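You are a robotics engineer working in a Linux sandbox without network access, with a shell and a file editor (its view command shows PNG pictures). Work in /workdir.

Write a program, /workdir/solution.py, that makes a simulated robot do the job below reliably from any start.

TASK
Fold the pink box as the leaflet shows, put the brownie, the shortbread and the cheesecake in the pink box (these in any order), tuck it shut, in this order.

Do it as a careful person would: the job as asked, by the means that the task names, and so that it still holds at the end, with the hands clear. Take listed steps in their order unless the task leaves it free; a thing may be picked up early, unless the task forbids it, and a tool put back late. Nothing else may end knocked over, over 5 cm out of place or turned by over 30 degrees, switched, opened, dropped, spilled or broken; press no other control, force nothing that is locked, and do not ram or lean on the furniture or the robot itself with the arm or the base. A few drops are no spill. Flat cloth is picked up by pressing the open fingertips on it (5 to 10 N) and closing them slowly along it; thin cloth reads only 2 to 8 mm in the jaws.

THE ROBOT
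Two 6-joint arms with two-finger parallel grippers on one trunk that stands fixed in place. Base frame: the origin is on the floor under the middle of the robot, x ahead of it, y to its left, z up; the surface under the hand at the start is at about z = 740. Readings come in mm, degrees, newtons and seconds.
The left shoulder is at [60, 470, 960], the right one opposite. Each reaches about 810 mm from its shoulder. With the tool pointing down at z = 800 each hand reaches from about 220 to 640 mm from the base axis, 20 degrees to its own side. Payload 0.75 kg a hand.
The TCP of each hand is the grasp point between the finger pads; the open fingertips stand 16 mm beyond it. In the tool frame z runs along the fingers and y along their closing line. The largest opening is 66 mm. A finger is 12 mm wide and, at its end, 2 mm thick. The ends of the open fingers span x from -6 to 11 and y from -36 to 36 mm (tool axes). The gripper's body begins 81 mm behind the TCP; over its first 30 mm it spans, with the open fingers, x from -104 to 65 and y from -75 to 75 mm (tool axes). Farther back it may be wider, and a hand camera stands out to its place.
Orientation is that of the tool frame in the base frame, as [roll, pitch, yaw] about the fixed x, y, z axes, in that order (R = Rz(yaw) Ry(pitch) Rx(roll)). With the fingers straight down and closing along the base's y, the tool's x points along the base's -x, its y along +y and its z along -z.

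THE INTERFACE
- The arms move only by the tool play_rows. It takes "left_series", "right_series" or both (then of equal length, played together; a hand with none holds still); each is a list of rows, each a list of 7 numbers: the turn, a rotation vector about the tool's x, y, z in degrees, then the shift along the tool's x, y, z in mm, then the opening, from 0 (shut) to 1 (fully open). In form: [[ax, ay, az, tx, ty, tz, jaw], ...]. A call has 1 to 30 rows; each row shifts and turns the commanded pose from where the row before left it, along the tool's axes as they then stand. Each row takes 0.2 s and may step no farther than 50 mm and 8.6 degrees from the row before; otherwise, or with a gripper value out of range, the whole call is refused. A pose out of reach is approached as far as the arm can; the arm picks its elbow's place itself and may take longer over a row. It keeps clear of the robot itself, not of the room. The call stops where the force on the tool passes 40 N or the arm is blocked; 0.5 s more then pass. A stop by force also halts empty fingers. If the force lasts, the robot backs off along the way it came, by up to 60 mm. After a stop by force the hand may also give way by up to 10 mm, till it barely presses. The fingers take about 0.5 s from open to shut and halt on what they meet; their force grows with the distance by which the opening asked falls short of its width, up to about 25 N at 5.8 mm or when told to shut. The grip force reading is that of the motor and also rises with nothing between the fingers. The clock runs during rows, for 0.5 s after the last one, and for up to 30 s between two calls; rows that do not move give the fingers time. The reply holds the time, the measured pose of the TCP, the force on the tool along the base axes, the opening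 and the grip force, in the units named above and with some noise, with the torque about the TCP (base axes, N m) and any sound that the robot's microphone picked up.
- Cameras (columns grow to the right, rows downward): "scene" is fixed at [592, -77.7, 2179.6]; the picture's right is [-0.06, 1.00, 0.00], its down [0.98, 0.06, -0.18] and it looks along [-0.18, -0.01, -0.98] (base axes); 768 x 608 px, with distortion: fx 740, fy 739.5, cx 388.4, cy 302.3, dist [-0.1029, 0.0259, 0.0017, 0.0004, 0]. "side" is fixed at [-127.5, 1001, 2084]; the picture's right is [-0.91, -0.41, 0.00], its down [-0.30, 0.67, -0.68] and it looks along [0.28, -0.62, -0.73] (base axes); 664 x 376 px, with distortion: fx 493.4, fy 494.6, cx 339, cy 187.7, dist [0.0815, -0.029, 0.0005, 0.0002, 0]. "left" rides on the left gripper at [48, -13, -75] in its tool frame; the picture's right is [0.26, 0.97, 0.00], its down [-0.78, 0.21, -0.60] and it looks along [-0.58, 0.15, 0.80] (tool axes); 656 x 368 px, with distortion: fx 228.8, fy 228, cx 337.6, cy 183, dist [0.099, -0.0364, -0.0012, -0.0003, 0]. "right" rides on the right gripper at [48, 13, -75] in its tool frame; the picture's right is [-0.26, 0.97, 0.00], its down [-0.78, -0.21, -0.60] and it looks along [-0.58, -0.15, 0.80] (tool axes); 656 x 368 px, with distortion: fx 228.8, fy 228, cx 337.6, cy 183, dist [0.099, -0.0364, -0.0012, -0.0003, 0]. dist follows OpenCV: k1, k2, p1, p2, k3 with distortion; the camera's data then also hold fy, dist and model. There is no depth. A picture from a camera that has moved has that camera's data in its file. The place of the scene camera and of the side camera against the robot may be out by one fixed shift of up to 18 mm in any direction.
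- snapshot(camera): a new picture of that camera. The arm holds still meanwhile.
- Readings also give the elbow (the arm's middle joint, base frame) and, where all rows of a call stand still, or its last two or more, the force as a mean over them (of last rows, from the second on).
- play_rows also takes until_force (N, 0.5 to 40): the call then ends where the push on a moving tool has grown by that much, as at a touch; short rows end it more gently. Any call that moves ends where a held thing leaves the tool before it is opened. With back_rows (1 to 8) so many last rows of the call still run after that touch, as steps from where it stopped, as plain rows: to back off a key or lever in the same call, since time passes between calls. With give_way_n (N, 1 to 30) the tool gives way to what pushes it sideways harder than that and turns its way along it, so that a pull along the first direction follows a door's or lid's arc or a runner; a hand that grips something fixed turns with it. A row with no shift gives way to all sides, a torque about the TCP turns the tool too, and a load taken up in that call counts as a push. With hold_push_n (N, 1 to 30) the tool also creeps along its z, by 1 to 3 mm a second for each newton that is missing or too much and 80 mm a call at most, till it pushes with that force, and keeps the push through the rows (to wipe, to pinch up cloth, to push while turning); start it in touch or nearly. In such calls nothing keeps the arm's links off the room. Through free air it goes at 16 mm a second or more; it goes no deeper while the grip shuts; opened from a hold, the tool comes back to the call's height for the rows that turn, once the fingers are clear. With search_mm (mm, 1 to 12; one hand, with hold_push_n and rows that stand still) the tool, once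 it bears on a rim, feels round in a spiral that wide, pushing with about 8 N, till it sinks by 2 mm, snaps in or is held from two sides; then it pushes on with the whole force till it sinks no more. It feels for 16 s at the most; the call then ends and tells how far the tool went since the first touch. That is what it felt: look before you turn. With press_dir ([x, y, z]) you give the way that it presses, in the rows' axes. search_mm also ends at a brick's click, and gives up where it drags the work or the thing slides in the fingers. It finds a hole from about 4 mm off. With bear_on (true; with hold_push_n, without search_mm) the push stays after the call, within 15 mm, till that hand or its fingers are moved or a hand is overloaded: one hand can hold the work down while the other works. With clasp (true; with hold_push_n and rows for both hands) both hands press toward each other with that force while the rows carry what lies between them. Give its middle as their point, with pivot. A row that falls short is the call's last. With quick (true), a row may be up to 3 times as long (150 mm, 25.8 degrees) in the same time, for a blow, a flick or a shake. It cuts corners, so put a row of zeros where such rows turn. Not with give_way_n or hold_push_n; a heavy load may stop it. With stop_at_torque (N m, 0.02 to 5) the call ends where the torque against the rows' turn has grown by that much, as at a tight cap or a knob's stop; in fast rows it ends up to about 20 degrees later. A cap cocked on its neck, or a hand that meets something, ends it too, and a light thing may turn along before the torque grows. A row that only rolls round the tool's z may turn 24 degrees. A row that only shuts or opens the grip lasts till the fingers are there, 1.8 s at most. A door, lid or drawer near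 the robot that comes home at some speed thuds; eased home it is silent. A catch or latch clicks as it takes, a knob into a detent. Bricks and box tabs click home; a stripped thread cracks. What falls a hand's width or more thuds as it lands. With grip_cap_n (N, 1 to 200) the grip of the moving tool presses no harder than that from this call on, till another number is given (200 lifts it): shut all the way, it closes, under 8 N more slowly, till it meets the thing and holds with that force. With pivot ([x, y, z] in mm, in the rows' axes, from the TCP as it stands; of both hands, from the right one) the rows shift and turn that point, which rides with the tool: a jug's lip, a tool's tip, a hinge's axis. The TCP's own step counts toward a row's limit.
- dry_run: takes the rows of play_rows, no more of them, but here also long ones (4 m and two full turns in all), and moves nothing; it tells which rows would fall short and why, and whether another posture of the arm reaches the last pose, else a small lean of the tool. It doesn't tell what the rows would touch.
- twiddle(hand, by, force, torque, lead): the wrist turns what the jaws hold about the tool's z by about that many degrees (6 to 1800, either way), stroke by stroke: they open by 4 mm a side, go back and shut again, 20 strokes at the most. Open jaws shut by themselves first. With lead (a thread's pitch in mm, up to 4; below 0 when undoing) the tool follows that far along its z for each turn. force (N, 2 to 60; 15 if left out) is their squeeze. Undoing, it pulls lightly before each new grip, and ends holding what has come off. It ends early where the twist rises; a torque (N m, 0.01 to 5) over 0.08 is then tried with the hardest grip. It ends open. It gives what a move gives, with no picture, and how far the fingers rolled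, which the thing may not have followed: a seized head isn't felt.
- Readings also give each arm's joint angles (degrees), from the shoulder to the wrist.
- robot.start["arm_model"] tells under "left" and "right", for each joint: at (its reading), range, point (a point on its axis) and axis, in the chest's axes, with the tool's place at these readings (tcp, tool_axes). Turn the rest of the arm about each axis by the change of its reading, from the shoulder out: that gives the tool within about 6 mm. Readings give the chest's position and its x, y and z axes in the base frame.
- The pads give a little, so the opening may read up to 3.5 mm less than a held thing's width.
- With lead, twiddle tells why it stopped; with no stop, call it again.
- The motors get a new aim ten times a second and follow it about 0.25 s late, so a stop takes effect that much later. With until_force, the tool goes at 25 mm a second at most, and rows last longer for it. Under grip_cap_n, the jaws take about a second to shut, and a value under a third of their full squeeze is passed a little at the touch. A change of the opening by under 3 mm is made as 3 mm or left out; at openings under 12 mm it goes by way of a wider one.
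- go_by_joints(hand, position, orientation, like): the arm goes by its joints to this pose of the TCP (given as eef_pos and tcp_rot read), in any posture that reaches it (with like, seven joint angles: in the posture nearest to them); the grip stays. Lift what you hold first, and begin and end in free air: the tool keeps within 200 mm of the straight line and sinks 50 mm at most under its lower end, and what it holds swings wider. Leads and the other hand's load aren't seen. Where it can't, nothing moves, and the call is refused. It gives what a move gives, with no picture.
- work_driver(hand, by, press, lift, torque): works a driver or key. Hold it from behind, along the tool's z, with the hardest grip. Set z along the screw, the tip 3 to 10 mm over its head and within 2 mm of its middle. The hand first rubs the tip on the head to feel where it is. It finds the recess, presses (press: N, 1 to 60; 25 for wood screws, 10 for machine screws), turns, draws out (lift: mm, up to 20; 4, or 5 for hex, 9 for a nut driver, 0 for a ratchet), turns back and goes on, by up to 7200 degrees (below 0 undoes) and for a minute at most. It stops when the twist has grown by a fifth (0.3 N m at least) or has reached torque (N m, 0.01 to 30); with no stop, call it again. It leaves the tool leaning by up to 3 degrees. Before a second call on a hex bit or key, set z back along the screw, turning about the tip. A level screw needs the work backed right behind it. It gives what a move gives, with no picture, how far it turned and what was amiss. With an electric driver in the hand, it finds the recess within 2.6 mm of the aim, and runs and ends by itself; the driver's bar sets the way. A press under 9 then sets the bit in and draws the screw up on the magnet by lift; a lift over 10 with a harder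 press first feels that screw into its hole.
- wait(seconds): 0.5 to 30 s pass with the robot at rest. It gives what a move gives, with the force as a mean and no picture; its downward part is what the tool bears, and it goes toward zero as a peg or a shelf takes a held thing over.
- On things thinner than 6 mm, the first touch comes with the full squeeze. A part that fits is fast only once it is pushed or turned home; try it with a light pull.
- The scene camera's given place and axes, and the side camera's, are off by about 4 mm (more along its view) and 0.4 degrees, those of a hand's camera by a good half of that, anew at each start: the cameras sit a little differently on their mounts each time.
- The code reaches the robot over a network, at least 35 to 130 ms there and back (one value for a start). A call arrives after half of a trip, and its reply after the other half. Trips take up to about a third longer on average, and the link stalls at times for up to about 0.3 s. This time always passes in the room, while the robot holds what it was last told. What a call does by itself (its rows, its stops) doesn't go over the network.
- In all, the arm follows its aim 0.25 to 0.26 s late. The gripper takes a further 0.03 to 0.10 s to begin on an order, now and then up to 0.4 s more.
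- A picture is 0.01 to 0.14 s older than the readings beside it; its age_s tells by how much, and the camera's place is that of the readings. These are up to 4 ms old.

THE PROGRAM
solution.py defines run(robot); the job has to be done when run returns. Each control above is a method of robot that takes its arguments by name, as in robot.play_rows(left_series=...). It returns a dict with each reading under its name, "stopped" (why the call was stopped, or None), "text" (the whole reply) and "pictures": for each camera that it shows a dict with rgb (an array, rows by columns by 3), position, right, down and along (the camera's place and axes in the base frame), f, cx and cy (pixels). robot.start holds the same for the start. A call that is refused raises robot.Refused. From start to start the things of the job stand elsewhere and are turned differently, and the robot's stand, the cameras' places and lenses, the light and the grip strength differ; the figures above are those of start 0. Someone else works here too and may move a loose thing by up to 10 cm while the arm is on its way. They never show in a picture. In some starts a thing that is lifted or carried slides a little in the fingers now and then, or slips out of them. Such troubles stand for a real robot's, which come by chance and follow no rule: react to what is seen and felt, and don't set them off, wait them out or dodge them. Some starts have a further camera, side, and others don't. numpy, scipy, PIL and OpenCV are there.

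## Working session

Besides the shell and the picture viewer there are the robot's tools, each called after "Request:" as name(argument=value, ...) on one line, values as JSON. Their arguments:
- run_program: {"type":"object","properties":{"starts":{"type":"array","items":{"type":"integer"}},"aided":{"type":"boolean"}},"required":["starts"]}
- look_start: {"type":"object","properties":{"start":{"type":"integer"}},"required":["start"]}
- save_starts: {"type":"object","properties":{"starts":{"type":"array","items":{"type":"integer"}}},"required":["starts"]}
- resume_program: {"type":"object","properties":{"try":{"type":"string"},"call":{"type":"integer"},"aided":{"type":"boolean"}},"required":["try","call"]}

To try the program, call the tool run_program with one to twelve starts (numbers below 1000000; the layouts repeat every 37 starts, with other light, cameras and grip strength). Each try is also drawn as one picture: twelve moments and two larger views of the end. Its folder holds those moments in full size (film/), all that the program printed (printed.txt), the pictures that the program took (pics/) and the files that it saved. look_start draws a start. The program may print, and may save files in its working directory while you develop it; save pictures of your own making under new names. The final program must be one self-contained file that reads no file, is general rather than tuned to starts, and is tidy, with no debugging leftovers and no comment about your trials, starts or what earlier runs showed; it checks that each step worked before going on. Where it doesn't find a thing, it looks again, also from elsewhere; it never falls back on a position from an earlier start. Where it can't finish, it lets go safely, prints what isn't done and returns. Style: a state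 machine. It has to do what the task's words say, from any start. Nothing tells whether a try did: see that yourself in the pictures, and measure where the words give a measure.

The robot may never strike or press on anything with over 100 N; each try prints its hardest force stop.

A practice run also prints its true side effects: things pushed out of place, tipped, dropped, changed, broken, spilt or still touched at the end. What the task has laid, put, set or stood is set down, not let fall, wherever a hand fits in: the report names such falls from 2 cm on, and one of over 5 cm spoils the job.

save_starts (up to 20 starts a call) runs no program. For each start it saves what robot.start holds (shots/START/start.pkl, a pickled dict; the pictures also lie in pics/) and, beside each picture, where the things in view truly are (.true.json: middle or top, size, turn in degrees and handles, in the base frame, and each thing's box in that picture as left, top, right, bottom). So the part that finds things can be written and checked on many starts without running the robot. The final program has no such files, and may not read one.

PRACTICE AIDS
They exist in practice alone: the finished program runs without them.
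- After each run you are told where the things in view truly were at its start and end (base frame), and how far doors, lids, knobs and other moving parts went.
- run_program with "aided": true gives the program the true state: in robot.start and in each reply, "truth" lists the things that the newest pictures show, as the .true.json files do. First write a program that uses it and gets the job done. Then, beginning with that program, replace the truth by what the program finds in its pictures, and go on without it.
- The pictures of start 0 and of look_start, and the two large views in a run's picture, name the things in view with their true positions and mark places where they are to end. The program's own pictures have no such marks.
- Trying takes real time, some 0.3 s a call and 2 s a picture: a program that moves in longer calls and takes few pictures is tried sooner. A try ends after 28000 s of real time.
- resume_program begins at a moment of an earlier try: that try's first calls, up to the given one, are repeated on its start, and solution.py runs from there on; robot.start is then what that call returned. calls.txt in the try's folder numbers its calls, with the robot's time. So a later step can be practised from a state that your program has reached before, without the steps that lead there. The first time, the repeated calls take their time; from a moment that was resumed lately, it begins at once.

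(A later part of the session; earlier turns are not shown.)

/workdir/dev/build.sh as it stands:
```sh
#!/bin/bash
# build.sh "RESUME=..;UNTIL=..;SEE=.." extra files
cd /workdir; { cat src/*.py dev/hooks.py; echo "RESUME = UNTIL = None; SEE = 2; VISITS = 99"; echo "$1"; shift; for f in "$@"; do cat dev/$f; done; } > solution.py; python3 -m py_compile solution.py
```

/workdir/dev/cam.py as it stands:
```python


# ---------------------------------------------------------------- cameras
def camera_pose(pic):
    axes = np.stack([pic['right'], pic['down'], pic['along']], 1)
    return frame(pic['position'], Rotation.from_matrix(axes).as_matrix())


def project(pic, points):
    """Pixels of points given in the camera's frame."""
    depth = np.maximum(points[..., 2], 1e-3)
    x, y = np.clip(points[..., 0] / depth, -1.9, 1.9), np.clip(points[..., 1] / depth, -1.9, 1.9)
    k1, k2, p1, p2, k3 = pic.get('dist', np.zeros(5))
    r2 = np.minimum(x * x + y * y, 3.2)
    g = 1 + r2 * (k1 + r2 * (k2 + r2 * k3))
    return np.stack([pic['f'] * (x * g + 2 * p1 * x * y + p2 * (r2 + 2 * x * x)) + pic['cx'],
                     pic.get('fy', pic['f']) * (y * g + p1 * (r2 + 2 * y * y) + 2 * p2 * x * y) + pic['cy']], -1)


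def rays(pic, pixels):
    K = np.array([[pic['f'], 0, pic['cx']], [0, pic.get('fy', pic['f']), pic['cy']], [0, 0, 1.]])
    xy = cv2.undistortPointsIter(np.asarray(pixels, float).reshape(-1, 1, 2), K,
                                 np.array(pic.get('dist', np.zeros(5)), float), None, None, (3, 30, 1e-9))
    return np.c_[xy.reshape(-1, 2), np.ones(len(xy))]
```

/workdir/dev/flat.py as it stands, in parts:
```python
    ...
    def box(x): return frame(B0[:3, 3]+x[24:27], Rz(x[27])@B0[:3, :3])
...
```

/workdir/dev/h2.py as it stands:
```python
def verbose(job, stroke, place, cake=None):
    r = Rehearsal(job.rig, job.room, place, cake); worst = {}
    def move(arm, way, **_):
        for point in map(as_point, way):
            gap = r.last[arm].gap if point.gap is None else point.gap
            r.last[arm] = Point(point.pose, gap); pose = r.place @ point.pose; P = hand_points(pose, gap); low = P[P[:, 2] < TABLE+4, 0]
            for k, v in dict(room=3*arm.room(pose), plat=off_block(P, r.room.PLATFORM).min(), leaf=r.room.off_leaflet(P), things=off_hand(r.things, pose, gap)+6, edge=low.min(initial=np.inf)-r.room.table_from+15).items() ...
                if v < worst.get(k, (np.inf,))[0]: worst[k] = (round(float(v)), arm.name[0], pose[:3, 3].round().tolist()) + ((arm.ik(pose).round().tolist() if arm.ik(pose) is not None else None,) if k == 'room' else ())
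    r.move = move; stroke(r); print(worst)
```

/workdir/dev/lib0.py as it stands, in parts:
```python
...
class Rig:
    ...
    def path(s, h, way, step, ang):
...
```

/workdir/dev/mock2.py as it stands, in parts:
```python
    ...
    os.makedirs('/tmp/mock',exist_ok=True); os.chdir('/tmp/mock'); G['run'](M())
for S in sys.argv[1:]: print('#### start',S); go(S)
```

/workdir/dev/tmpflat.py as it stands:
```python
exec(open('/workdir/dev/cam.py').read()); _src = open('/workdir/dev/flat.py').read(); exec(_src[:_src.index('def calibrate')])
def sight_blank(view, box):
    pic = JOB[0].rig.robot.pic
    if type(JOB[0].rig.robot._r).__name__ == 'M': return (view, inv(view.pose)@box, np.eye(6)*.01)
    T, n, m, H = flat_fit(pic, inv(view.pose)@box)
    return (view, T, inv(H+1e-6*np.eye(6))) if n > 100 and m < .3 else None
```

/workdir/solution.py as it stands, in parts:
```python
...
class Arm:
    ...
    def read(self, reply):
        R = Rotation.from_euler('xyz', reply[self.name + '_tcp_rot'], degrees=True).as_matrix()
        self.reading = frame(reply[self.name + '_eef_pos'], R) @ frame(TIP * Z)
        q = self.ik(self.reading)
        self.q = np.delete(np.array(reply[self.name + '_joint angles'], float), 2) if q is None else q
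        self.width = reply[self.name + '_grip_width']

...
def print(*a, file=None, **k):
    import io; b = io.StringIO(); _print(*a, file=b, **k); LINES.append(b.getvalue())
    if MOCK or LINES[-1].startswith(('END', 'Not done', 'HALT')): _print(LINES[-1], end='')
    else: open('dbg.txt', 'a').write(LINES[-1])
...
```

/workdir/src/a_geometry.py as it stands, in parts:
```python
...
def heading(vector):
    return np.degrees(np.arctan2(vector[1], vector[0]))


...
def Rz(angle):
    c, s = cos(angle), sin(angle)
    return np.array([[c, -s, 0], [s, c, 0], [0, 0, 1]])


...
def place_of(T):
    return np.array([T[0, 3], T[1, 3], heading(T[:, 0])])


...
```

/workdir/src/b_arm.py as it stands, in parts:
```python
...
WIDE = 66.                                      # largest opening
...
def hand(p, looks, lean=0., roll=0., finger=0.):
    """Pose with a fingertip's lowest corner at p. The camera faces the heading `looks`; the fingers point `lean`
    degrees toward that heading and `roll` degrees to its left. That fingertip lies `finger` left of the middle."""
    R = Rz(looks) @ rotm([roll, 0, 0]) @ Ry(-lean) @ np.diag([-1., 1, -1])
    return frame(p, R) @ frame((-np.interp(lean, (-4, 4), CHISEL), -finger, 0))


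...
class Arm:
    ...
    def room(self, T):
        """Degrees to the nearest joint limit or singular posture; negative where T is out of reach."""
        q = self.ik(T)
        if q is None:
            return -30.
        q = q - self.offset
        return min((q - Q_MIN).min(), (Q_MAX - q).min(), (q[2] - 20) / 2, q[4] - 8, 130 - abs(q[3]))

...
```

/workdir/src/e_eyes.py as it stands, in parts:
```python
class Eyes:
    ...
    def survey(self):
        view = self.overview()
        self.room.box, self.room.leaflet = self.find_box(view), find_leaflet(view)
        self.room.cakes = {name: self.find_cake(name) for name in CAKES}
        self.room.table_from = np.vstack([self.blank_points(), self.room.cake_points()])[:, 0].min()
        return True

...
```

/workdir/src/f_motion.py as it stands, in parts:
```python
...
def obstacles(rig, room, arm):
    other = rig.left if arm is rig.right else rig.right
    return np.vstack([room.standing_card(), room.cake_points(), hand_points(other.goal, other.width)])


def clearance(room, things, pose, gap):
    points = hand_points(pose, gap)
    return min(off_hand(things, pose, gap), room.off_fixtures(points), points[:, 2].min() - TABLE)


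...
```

```bash
cd /workdir; python3 dev/dy.py 081_start23 380 418 lr FW RIM IW | sed 's/miss \[[^]]*\]//g; s/gf [0-9]*//g; s/tips//g' | awk 'NR>4' | cut -c1-250; grep -l click runs/0[4-7]*/printed.txt; grep -h "press_rim\|lock_front" dev/f*.py | cut -c1-200
```

```text
384 894s l  [95.9 63.4 46.7] [61.3 63.5 48.9]  w 34.7/34  F [12 5 17]/[-2 0 -6] r  [-30.6 -18.6 5.6] [-33.9 -51. 5.7]  w 32.6/33  F [-1 3 13]/[0 0 -20] | box [-1 -1 1] FW=91 RIM=7 IW=104
385 896s l  [96.1 63.3 41.8] [64.3 63.3 42. ]  w 31.8/27  F [9 4 20]/[-1 0 -6] r  [-30.6 -18.7 5.6] [-33.9 -51.1 5.7]  w 32.6/33  F [-1 2 14]/[0 0 -20] | box [-1 -1 1] FW=91 RIM=13 IW=110
386 902s l  [96.2 62.7 32.7] [68.7 62.7 32.5]  w 27.5/27  F [4 1 13]/[-1 0 -6] r  [-30.6 -18.8 5.6] [-33.9 -51.2 5.7]  w 32.6/33  F [-3 3 16]/[0 0 -20] | box [-1 -1 1] FW=90 RIM=22 IW=118
387 904s l  [95.8 62.9 31.9] [82.8 62.9 31.9]  w 13.0/0  F [-9 -2 4]/[0 0 -4] r  [-30.5 -18.7 5.7] [-33.8 -51.1 5.8]  w 32.6/33  F [-3 3 15]/[0 0 -20] | box [-1 -1 1] FW=90 RIM=42 IW=124
388 909s l  [95.9 63. 30.6] [88.1 63. 30.5]  w 7.8/0  F [-6 -1 2]/[0 0 -4] r  [-30.2 -18.7 5.7] [-33.6 -51.1 5.8]  w 32.6/33  F [-2 3 14]/[0 0 -20] | box [-1 -1 1] FW=90 RIM=58 IW=121
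389 914s l  [96.4 63.6 28.1] [88.6 63.7 28.1]  w 7.8/0  F [-7 -2 0]/[0 0 0] r  [-29.6 -18.6 5.9] [-33. -51. 6.]  w 32.6/33  F [-2 2 13]/[0 0 -20] | box [0 -1 1] FW=90 RIM=58 IW=121
390 915s l  [96.7 63.6 28.2] [88.9 63.6 28.2]  w 7.8/0  F [-5 -2 0]/[0 0 0] r  [-29.4 -19. 21.4] [-32.7 -51.3 21.6]  w 32.5/33  F [4 -5 -4]/[0 0 0] | box [0 -1 1] FW=90 RIM=58 IW=121
391 916s l  [96.9 63.6 28.2] [89.1 63.6 28.2]  w 7.8/0  F [-5 -2 0]/[0 0 0] r  [-33.5 -15.3 98.6] [-36.7 -47.7 98.7]  w 32.5/33  F [0 0 -4]/[0 0 0] | box [1 -1 1] FW=90 RIM=58 IW=121
392 921s l  [97.7 63.3 28.3] [89.9 63.3 28.3]  w 7.8/0  F [-4 -1 0]/[0 0 0] r  [20.7 -44.1 103.8] [20.7 -44.1 103.8]  w 0.0/0  F [1 0 1]/[0 0 0] | box [1 -1 0] FW=90 RIM=59 IW=121
393 922s l  [97.8 63.3 28.3] [90. 63.3 28.3]  w 7.8/0  F [-4 -1 1]/[0 0 0] r  [20.4 -44.9 103.4] [20.4 -44.9 103.4]  w 0.0/0  F [3 -4 -2]/[0 0 0] | box [1 -1 1] FW=90 RIM=59 IW=121
394 923s l  [97.9 63.2 28.3] [90.1 63.2 28.3]  w 7.8/0  F [-4 -1 0]/[0 0 0] r  [19.7 -44.6 102.3] [19.7 -44.6 102.3]  w 0.0/0  F [2 -3 -3]/[0 0 0] | box [1 -1 1] FW=90 RIM=59 IW=121
395 924s l  [98. 63.2 28.3] [90.2 63.2 28.3]  w 7.8/0  F [-4 -1 0]/[0 0 0] r  [20.2 -44.7 103.9] [20.2 -44.7 103.9]  w 0.0/0  F [1 -4 -4]/[0 0 0] | box [1 -1 1] FW=90 RIM=59 IW=120
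396 925s l  [98.1 63.2 28.3] [90.3 63.2 28.3]  w 7.8/0  F [-4 -1 0]/[0 0 0] r  [20.1 -44.7 104.4] [20.1 -44.7 104.4]  w 0.0/0  F [3 -3 -4]/[0 0 0] | box [1 -1 1] FW=90 RIM=59 IW=120
397 926s l  [98.2 63.2 28.3] [90.4 63.2 28.3]  w 7.8/0  F [-3 -1 0]/[0 0 0] r  [93.5 -43.1 85.4] [93.5 -43.1 85.4]  w 0.0/0  F [-4 5 2]/[0 0 0] | box [1 -1 1] FW=90 RIM=59 IW=120
398 927s l  [98.1 63.3 28.4] [90.3 63.3 28.4]  w 7.8/0  F [-3 -2 0]/[0 0 0] r  [106.8 -47.7 74.1] [106.8 -47.7 74.1]  w 0.0/0  F [-6 5 1]/[0 0 0] | box [2 -1 1] FW=90 RIM=59 IW=120
399 928s l  [98.2 63.3 28.4] [90.4 63.3 28.4]  w 7.8/0  F [-3 -1 0]/[0 0 0] r  [107.3 -46.9 74.2] [107.3 -46.9 74.2]  w 0.0/0  F [1 -1 2]/[0 0 0] | box [2 -1 1] FW=90 RIM=59 IW=120
400 929s l  [98.2 63.2 28.4] [90.4 63.2 28.4]  w 7.8/0  F [-2 -1 0]/[0 0 0] r  [105.9 -44.3 70.3] [105.9 -44.3 70.3]  w 0.0/0  F [-1 1 2]/[0 0 0] | box [2 -1 1] FW=90 RIM=59 IW=120
401 930s l  [98.3 63.2 28.5] [90.5 63.2 28.5]  w 7.8/0  F [-2 -2 1]/[0 0 0] r  [104.8 -46.8 69.4] [104.8 -46.8 69.4]  w 0.0/0  F [4 -4 -2]/[0 0 0] | box [2 -1 1] FW=90 RIM=59 IW=120
402 931s l  [98.3 63.2 28.5] [90.5 63.2 28.5]  w 7.8/0  F [-2 -1 0]/[0 0 0] r  [104.7 -45.1 69.8] [104.7 -45.1 69.8]  w 0.0/0  F [4 -4 -3]/[0 0 0] | box [2 -1 1] FW=90 RIM=59 IW=120
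403 934s l  [98.9 62.9 28.4] [91.1 62.9 28.4]  w 7.8/0  F [-1 0 0]/[0 0 0] r  [103.4 -46. 56.3] [103.4 -46. 56.3]  w 0.0/0  F [-2 3 9]/[0 0 -10] | box [2 -1 0] FW=90 RIM=59 IW=120
404 936s l  [99.5 62.5 28.2] [91.5 62.5 28.2]  w 8.0/0  F [-1 -1 0]/[0 0 0] r  [103.9 -46.4 56. ] [103.9 -46.4 56. ]  w 0.0/0  F [-7 8 24]/[0 0 -28] | box [3 -1 0] FW=90 RIM=60 IW=120
405 940s l  [99.8 62.5 28. ] [91.8 62.5 27.9]  w 8.0/0  F [-1 0 0]/[0 0 0] r  [104. -46.6 56.2] [104. -46.6 56.2]  w 0.0/0  F [-7 7 24]/[0 0 -28] | box [3 -2 0] FW=90 RIM=60 IW=119
406 944s l  [100.5 62.5 28. ] [92.3 62.4 27.9]  w 8.3/0  F [0 -2 -1]/[0 0 0] r  [104.4 -46.6 56.2] [104.4 -46.6 56.2]  w 0.0/0  F [-4 5 23]/[0 0 -28] | box [3 -2 0] FW=90 RIM=61 IW=119
407 948s l  [100.5 62.2 28. ] [92. 62.3 27.8]  w 8.5/0  F [-4 -1 0]/[0 0 0] r  [104.4 -46.9 56.1] [104.4 -46.9 56.1]  w 0.0/0  F [-5 5 23]/[0 0 -28] | box [3 -2 0] FW=90 RIM=61 IW=118
408 952s l  [101.1 62.1 28.3] [92.5 62.1 28.2]  w 8.6/0  F [1 0 0]/[0 0 0] r  [104.9 -46.8 56. ] [104.9 -46.8 56. ]  w 0.0/0  F [-3 4 22]/[0 0 -28] | box [4 -2 0] FW=90 RIM=62 IW=117
409 955s l  [101.2 61.9 27.9] [92.1 62. 27.7]  w 9.1/0  F [-4 -2 -1]/[0 0 0] r  [104.6 -47. 54.9] [104.6 -47. 54.9]  w 0.0/0  F [-3 4 22]/[0 0 -28] | box [4 -2 0] FW=90 RIM=75 IW=105
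410 958s l  [101.4 61.9 27.9] [92.3 62. 27.7]  w 9.1/0  F [-3 -2 0]/[0 0 0] r  [104.7 -47.1 54.6] [104.7 -47.1 54.6]  w 0.0/0  F [-2 0 26]/[0 0 -33] | box [4 -2 0] FW=90 RIM=78 IW=102
411 960s l  [101.4 62. 27.8] [92.3 62. 27.7]  w 9.1/0  F [1 0 0]/[0 0 0] r  [104.5 -47. 54.6] [104.5 -47. 54.6]  w 0.0/0  F [0 0 24]/[0 0 -28] | box [4 -2 0] FW=90 RIM=79 IW=101
412 964s l  [101. 62.1 27.8] [92.7 62.1 27.7]  w 8.3/0  F [1 0 0]/[0 0 0] r  [104.5 -47. 54.5] [104.5 -47. 54.5]  w 0.0/0  F [-1 -1 24]/[0 0 -28] | box [4 -2 0] FW=90 RIM=79 IW=102
413 967s l  [101.3 62.1 27.8] [92.5 62.1 27.7]  w 8.8/0  F [1 -1 1]/[0 0 0] r  [104.5 -46.9 54.5] [104.5 -46.9 54.5]  w 0.0/0  F [1 -1 24]/[0 0 -28] | box [4 -2 0] FW=90 RIM=79 IW=102
414 971s l  [101.3 62.2 27.8] [92.3 62.2 27.7]  w 9.0/0  F [0 0 0]/[0 0 0] r  [104.5 -46.9 54.5] [104.5 -46.9 54.5]  w 0.0/0  F [2 -1 24]/[0 0 -28] | box [4 -2 0] FW=90 RIM=79 IW=102
415 975s l  [101.5 62.2 27.8] [92.4 62.2 27.7]  w 9.1/0  F [2 0 0]/[0 0 0] r  [104.5 -46.8 54.5] [104.5 -46.8 54.5]  w 0.0/0  F [0 -1 24]/[0 0 -28] | box [4 -2 0] FW=90 RIM=79 IW=102
416 979s l  [101.4 62.2 27.8] [92.1 62.2 27.7]  w 9.3/0  F [-2 0 0]/[0 0 0] r  [104.3 -46.9 54.5] [104.3 -46.9 54.5]  w 0.0/0  F [1 -1 24]/[0 0 -28] | box [4 -2 0] FW=90 RIM=79 IW=102
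417 981s l  [101.4 62.1 27.8] [92.1 62.1 27.7]  w 9.3/0  F [-1 0 0]/[0 0 0] r  [104.4 -46.9 54.4] [104.4 -46.9 54.4]  w 0.0/0  F [-3 3 26]/[0 0 -33] | box [4 -2 0] FW=90 RIM=79 IW=101
418 983s l  [101.3 62.1 27.8] [92. 62.1 27.7]  w 9.3/0  F [-1 -1 0]/[0 0 0] r  [104.2 -46.9 54.4] [104.2 -46.9 54.4]  w 0.0/0  F [-1 1 24]/[0 0 -28] | box [4 -2 0] FW=90 RIM=79 IW=101
runs/055_start23/printed.txt
    lock_front(L)
```

```bash
cd /workdir; grep -il "click" runs/*/printed.txt; tail -n 30 runs/055_start23/printed.txt | cut -c1-200; ls runs/055_start23 runs/054_start23; python3 - <<'EOF'
s=open('/workdir/runs/055_start23/solution.py').read() if __import__('os').path.exists('/workdir/runs/055_start23/solution.py') else ''
print(s[s.rfind('def run'):][:2500])
EOF
```

```text
runs/055_start23/printed.txt
   !! 272 ['heard: click, click']
press [105.   53.7] w 0.0 F [-3.  2. 26.] [89.5, 80.4, 98.6, 88.7, 89.6, 0.0]  [384, -87, 744] y-179 t1;
held [105.3  53.7] w 0.0 F [-2.  3. 28.] [89.5, 80.5, 98.6, 88.7, 89.6, 0.0]  [384, -87, 744] y-179 t1;
held [105.5  53.7] w 0.0 F [-2.  2. 26.] [89.5, 80.5, 98.6, 88.7, 89.6, 0.0]  [384, -87, 743] y-179 t1;
held [105.7  53.8] w 0.0 F [-2.  2. 26.] [89.5, 80.5, 98.6, 88.7, 89.6, 0.0]  [384, -87, 743] y-179 t1;
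held [105.8  53.8] w 0.0 F [-2.  1. 27.] [89.5, 80.5, 98.6, 88.7, 89.6, 0.0]  [384, -87, 743] y-179 t1;
held [105.9  53.9] w 0.0 F [-1.  1. 26.] [89.5, 80.5, 98.6, 88.7, 89.6, 0.0]  [384, -86, 743] y-179 t1;
time_s: 751.5
left_eef_pos: [319.4, 253.5, 919.5]
left_tcp_rot: [-179.6, -2.0, -178.7]
left_force: [0.9, -0.9, -0.2]
left_mean force: [0.96, -1.18, -0.68]
left_ft_torque: [-0.01, -0.05, 0.04]
left_grip_width: 65.8
left_gripper_force: 0.0
left_joint angles: [38.9, 3.1, 0.0, 114.2, 1.8, 64.0, 39.4]
left_elbow: [119.0, 422.8, 1256.2]
right_eef_pos: [434.8, 2.0, 801.7]
right_tcp_rot: [125.9, -0.4, -179.8]
right_force: [-1.2, -1.5, 26.3]
right_mean force: [-1.55, -1.44, 26.69]
right_ft_torque: [0.08, 0.25, 0.08]
right_grip_width: 0.0
right_gripper_force: 24.5
right_joint angles: [39.5, 47.9, 0.0, 83.5, 80.6, 39.7, -23.4]
right_elbow: [263.1, -303.1, 1117.1]
chest position: [-0.4, -0.1, 960.0]
chest axes: [[1.0, 0.0, 0.0004], [0.0, 1.0, 0.0], [-0.0004, 0.0, 1.0]] ['stopped', 'text', 'time_s', 'left_eef_pos', 'left_tcp_rot', 'left_force', 'left_mean force', 'left_ft_torque', 'left_grip_width
off [103.5  71.6] w 0.0 F [ 4. -4. -3.] [89.5, 80.5, 98.6, 88.7, 89.6, 0.0]  [384, -87, 742] y-179 t0;
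CHECKPOINT a call 278
runs/054_start23:
calls.txt
ck_a.pkl
dyn.pkl
film
film.png
log.pkl
printed.txt
solution.py

runs/055_start23:
calls.txt
ck_a.pkl
dyn.pkl
film
film.png
log.pkl
printed.txt
solution.py
def run(robot):
    global B
    begin(robot, '054_start23/ck_a.pkl')
    A = L; H = R
    P = lambda z, u=105: B@hand([u, -45, z], 270, 0, 54)
    g.move({L: [shifted(L.goal, [0, 0, 60])]}); home(L)
    g.move({H: [P(58), (P(51), 0, (0, 0, -34))]}, step=3, rest=8); fsay('press', H)
    for k in range(5): g.take(rb.wait(seconds=6)); fsay('held', H)
    print(g.reply['text'], list(g.reply))
    g.move({H: [(P(54), 0), P(62), P(75)]}, step=4, rest=8); fsay('off', H)
    checkpoint('a', rb, g, B); rb.dump()
```

```bash
cd /workdir; python3 dev/dy.py 081_start1 167 178 r FS | sed 's/miss \[[^]]*\]//g; s/tips//g'; echo;  python3 dev/dy.py 081_start1 119 127 r FS| sed 's/miss \[[^]]*\]//g; s/tips//g'; python3 dev/dy.py 081_start1 139 146 r FS| sed 's/miss \[[^]]*\]//g; s/tips//g'
```

```text
167 365s r  [-52.3 -109.4 24.4] [-52.3 -151.4 13. ]  w 43.5/44 gf 0 F [0 -1 1]/[0 0 0] | box [0 0 0] FS=18
168 366s r  [-53.5 -108.2 23.1] [-53.5 -150.1 11.5]  w 43.5/44 gf 0 F [2 -4 -2]/[0 0 0] | box [0 0 0] FS=18
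169 367s r  [-55.1 -108.1 23.8] [-55. -150.1 12.1]  w 43.5/44 gf 0 F [1 -1 -3]/[0 0 0] | box [0 0 0] FS=18
170 368s r  [-55.6 -109.4 23.6] [-55.6 -151.3 12.1]  w 43.5/44 gf 0 F [2 -6 -4]/[0 0 0] | box [0 0 0] FS=18
171 369s r  [-54. -111.4 25.1] [-54. -153.5 14.1]  w 43.5/44 gf 0 F [4 -8 -2]/[0 0 0] | box [0 0 0] FS=18
172 372s r  [-56.3 -93.4 14.3] [-56.5 -135.7 3.2]  w 43.7/44 gf 0 F [3 -7 -2]/[0 0 0] | box [0 1 0] FS=18
173 374s r  [-55. -115.7 12.2] [-54.9 -135. 7.2]  w 20.0/20 gf 0 F [-4 7 2]/[0 0 0] | box [0 8 0] FS=18
174 376s r  [-56.8 -107.6 36.5] [-56.9 -114.2 34.8]  w 6.8/0 gf 18 F [3 -8 -2]/[0 0 0] | box [0 16 -1] FS=37
175 379s r  [-56.1 -88.1 41.4] [-56.1 -88.1 41.4]  w 0.0/0 gf 25 F [-2 3 0]/[0 0 0] | box [0 35 -1] FS=18
176 381s r  [-55.7 -71.1 33.2] [-55.7 -71.1 33.2]  w 0.0/0 gf 25 F [0 -2 2]/[0 0 0] | box [0 35 -1] FS=18
177 391s r  [-56.7 -70.1 32.3] [-56.7 -70.1 32.3]  w 0.0/0 gf 24 F [0 -1 1]/[0 0 0] | box [0 35 -1] FS=18
178 395s r  [-57.3 -91. 82.7] [-57.4 -116.8 81.3]  w 25.9/26 gf 0 F [0 1 -3]/[0 0 0] | box [0 35 -1] FS=18

119 250s r  [-54.5 -90. 19.2] [-54.3 -149.6 12.7]  w 59.9/60 gf 0 F [-1 2 -2]/[0 0 0] | box [0 0 0] FS=0
120 252s r  [-56. -77.4 2.8] [-56. -137.8 -0.6]  w 60.5/60 gf 2 F [0 -4 15]/[0 3 -20] | box [0 6 0] FS=-0
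121 257s r  [-56.8 -78.4 2.1] [-57. -129.4 1.9]  w 51.0/0 gf 10 F [3 -11 15]/[0 6 -20] | box [0 13 -1] FS=3
122 259s r  [-57.6 -75.9 2.9] [-57.9 -122.4 18.8]  w 49.1/41 gf 10 F [1 -7 16]/[0 6 -20] | box [0 16 -1] FS=22
123 261s r  [-57.3 -76.6 3. ] [-57.5 -112.5 20.8]  w 40.0/41 gf 0 F [1 -5 14]/[0 6 -20] | box [0 16 -1] FS=6
124 262s r  [-56.9 -75.8 3.3] [-57.3 -108.7 25.4]  w 39.7/41 gf 0 F [2 -7 11]/[0 6 -20] | box [0 16 -1] FS=6
125 263s r  [-56.5 -75.2 3.4] [-56.3 -105.4 30.4]  w 40.5/41 gf 0 F [0 -1 9]/[0 6 -20] | box [0 16 -1] FS=6
126 270s r  [-56.6 -75.1 3.4] [-55.9 -105. 30.3]  w 40.2/41 gf 0 F [1 -1 8]/[0 6 -20] | box [0 16 -1] FS=6
127 272s r  [-56.9 -75.9 53.6] [-56.9 -136.9 78.4]  w 65.9/66 gf 0 F [0 1 -3]/[0 0 0] | box [0 17 -1] FS=6
139 299s r  [-55.7 -79.6 2.3] [-55.5 -140. -0.7]  w 60.5/60 gf 1 F [1 -6 16]/[0 3 -20] | box [0 3 0] FS=6
140 304s r  [-56.6 -76.6 2.1] [-56.6 -134.4 2.3]  w 57.8/0 gf 10 F [2 -8 19]/[0 6 -20] | box [-1 8 0] FS=9
141 306s r  [-56.7 -75.7 2.6] [-57.1 -128.7 21.3]  w 56.2/48 gf 10 F [3 -8 19]/[0 6 -20] | box [0 9 -1] FS=32
142 308s r  [-57.1 -77.5 3.2] [-57.1 -123.3 26.9]  w 51.6/48 gf 7 F [2 -8 16]/[0 6 -20] | box [0 11 -1] FS=39
143 308s r  [-56.7 -77. 3.2] [-57.4 -117.2 30.6]  w 48.6/48 gf 4 F [1 -8 14]/[0 6 -20] | box [-1 15 0] FS=42
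144 310s r  [-56.6 -77. 3.3] [-56.3 -111.1 34.5]  w 46.2/48 gf 0 F [-1 -2 10]/[0 6 -20] | box [-1 15 0] FS=18
145 316s r  [-56.6 -76.6 3.2] [-56.1 -110.7 34.4]  w 46.2/48 gf 0 F [-2 -3 9]/[0 6 -20] | box [-1 15 -1] FS=18
146 319s r  [-56.5 -76.3 51.1] [-55.9 -137. 75.9]  w 65.6/66 gf 0 F [1 0 -3]/[0 0 0] | box [-1 16 0] FS=18
```

```bash
cd /workdir; cat > dev/h3.py <<'EOF'
def experiment(job):
    job.eyes.survey(); room = job.room; out = str(place_of(room.box).round())
    for arm in job.rig.arms:
        outward, things = heading(room.box[:3, 3] - arm.shoulder), obstacles(job.rig, room, arm); out += ' | '
        for looks, lean, roll, ahead, height in ((-70, -3, -9, -30, 130), (0, -30, 0, -30, 150), (70, -3, 9, -30, 130), (70, 9, -28, 10, 70), (0, 25, 0, -10, 70), (-70, 9, 28, 10, 70), (-20, -9, 30, -60, 80), (20, -9, -30, -60, 80)):
            for back in range(0, 600, 10):
                pose = hand(room.box[:3, 3] + Rz(outward) @ (ahead - back, 0, height), outward + looks, lean, roll)
                if arm.room(pose) > 4 and clearance(room, things, pose, WIDE) > 35: break
            out += ' %d' % back
    print(out)
EOF
dev/build.sh "SEE=0;VISITS=4" tmpflat.py h2.py h3.py; python3 dev/mock2.py $(seq 0 36) 2>&1 | grep -v END | paste - - | sed 's/#### start//'
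```

```text
 0	[ 386. -156.   66.] |  130 200 130 20 20 20 60 60 |  0 0 0 0 0 0 0 0
 1	[ 334. -190.   96.] |  140 210 140 30 30 30 590 70 |  0 0 0 590 0 590 0 590
 2	[450. -76.  82.] |  90 170 90 0 0 0 20 20 |  0 50 0 0 0 0 0 0
 3	[ 352. -286.   88.] |  230 310 230 130 130 130 590 160 |  0 0 0 590 590 590 0 590
 4	[ 388. -272.   64.] |  230 310 230 130 130 130 590 160 |  0 0 0 590 0 590 0 0
 5	[ 376. -104.   95.] |  80 150 80 0 0 0 10 10 |  0 0 0 0 0 0 0 0
 6	[ 344. -152.  101.] |  110 180 110 0 0 0 590 40 |  0 0 0 590 0 590 0 590
 7	[ 472. -140.  106.] |  160 230 160 50 50 50 90 90 |  0 20 0 0 0 0 0 0
 8	[ 404. -156.   89.] |  140 210 140 30 30 30 70 70 |  0 0 0 0 0 0 0 0
 9	[422. -50.  78.] |  60 130 60 0 0 0 0 0 |  0 50 0 0 0 0 0 0
 10	[ 346. -250.  110.] |  200 270 200 90 90 90 590 130 |  0 0 0 590 590 590 0 590
 11	[ 446. -208.   76.] |  200 280 200 100 100 100 130 130 |  0 0 0 0 0 0 0 0
 12	[ 340. -198.   91.] |  150 220 150 40 40 40 590 80 |  0 0 0 590 0 590 0 590
 13	[468. -34.  80.] |  70 140 70 0 0 0 0 0 |  20 90 20 0 0 0 0 0
 14	[ 418. -158.  105.] |  150 220 150 40 40 40 70 70 |  0 0 0 0 0 0 0 0
 15	[ 432. -184.   92.] |  180 250 180 70 70 70 100 100 |  0 0 0 0 0 0 0 0
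 16	[ 360. -120.   56.] |  90 160 90 0 0 0 10 10 |  0 0 0 0 0 0 0 0
 17	[ 446. -122.   53.] |  130 200 130 20 20 20 60 60 |  0 10 0 0 0 0 0 0
 18	[338. -16.  92.] |  0 50 0 0 0 0 590 0 |  0 30 0 0 0 0 0 590
 19	[430. -98.  69.] |  100 170 100 0 0 0 30 30 |  0 20 0 0 0 0 0 0
 20	[ 432. -206.   72.] |  200 270 200 90 90 90 120 120 |  0 0 0 0 0 0 0 0
 21	[ 342. -218.   96.] |  170 240 170 60 60 60 590 90 |  0 0 0 590 0 590 0 590
 22	[ 402. -296.   94.] |  260 330 260 150 150 150 590 190 |  0 0 0 590 0 590 0 0
 23	[398. -52.  89.] |  50 120 50 0 0 0 0 0 |  0 30 0 0 0 0 0 0
 24	[ 456. -236.  126.] |  230 300 230 120 130 120 160 160 |  0 0 0 0 0 0 0 0
 25	[ 308. -170.   74.] |  110 180 110 0 0 0 590 40 |  0 0 0 590 0 590 0 590
 26	[ 476. -150.   65.] |  170 240 170 60 60 60 100 100 |  0 20 0 0 0 0 0 0
 27	[ 460. -180.   70.] |  190 260 190 80 80 80 110 110 |  0 0 0 0 0 0 0 0
 28	[ 396. -144.   83.] |  120 190 120 20 20 20 50 50 |  0 0 0 0 0 0 0 0
 29	[ 480. -280.   81.] |  280 350 280 180 180 180 210 210 |  0 0 0 0 0 0 0 0
 30	[296. -70.  89.] |  10 80 10 0 0 590 590 0 |  0 0 0 590 0 0 0 590
 31	[ 364. -128.   56.] |  90 170 90 0 0 0 20 20 |  0 0 0 0 0 0 0 0
 32	[ 430. -128.   88.] |  130 200 130 20 20 20 50 50 |  0 0 0 0 0 0 0 0
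 33	[ 284. -180.   83.] |  110 180 110 0 0 590 590 40 |  0 0 0 590 590 590 0 590
 34	[ 458. -100.   90.] |  120 190 120 10 10 10 50 50 |  0 40 0 0 0 0 0 0
 35	[ 444. -186.   68.] |  180 260 180 80 80 80 110 110 |  0 0 0 0 0 0 0 0
 36	[424. -86.  58.] |  90 160 90 0 0 0 20 20 |  0 20 0 0 0 0 0 0
```

```bash
cd /workdir; ls; wc -l src/*.py dev/*.py; cat dev/build.sh
```

```text
__pycache__
dev
pics
runs
shots
solution.py
src
start0
   121 src/a_geometry.py
   238 src/b_arm.py
    98 src/c_box.py
   143 src/d_sight.py
    25 src/d_tfit.py
   138 src/e_eyes.py
   156 src/f_motion.py
   422 src/g_strokes.py
   270 src/h_job.py
    12 dev/a1.py
    37 dev/a2.py
    15 dev/a3.py
    15 dev/a4.py
   167 dev/base.py
    67 dev/box.py
    24 dev/cam.py
    31 dev/coll.py
    40 dev/devtools.py
    10 dev/dq.py
    12 dev/dr.py
    19 dev/dy.py
    16 dev/e1.py
    19 dev/e10.py
    18 dev/e2.py
    21 dev/e3.py
    31 dev/e4.py
    20 dev/e5.py
    25 dev/e6.py
    30 dev/e7.py
    30 dev/e8.py
    20 dev/e9.py
    14 dev/f1.py
    11 dev/f10.py
    18 dev/f11.py
    12 dev/f12.py
    10 dev/f13.py
    11 dev/f14.py
    10 dev/f15.py
    17 dev/f16.py
    12 dev/f17.py
    17 dev/f18.py
    15 dev/f19.py
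     8 dev/f2.py
    31 dev/f20.py
    14 dev/f21.py
    12 dev/f22.py
    15 dev/f3.py
     8 dev/f4.py
     8 dev/f5.py
     9 dev/f6.py
     9 dev/f7.py
     7 dev/f8.py
    14 dev/f9.py
    70 dev/flat.py
    17 dev/g1.py
     8 dev/g2.py
     9 dev/g3.py
    32 dev/g4.py
    20 dev/g5.py
    16 dev/g6.py
    26 dev/geo.py
     2 dev/h1.py
     9 dev/h2.py
    10 dev/h3.py
    14 dev/h4.py
   120 dev/hooks.py
    12 dev/kin.py
    18 dev/kinlib.py
    64 dev/lib0.py
    33 dev/med.py
    33 dev/mock.py
    38 dev/mock2.py
    14 dev/mont.py
    43 dev/opt.py
    17 dev/rect.py
   131 dev/rig.py
    39 dev/s1.py
    35 dev/s2.py
    23 dev/s3.py
    18 dev/s4.py
    31 dev/s5.py
    13 dev/s6.py
    16 dev/s7.py
    16 dev/s8.py
    17 dev/sh.py
    25 dev/t1.py
    14 dev/t2.py
     6 dev/tmpflat.py
    17 dev/top.py
    72 dev/vis0.py
   378 dev/xf.py
    14 dev/xp.py
  4062 total
#!/bin/bash
# build.sh "RESUME=..;UNTIL=..;SEE=.." extra files
cd /workdir; { cat src/*.py dev/hooks.py; echo "RESUME = UNTIL = None; SEE = 2; VISITS = 99"; echo "$1"; shift; for f in "$@"; do cat dev/$f; done; } > solution.py; python3 -m py_compile solution.py
```

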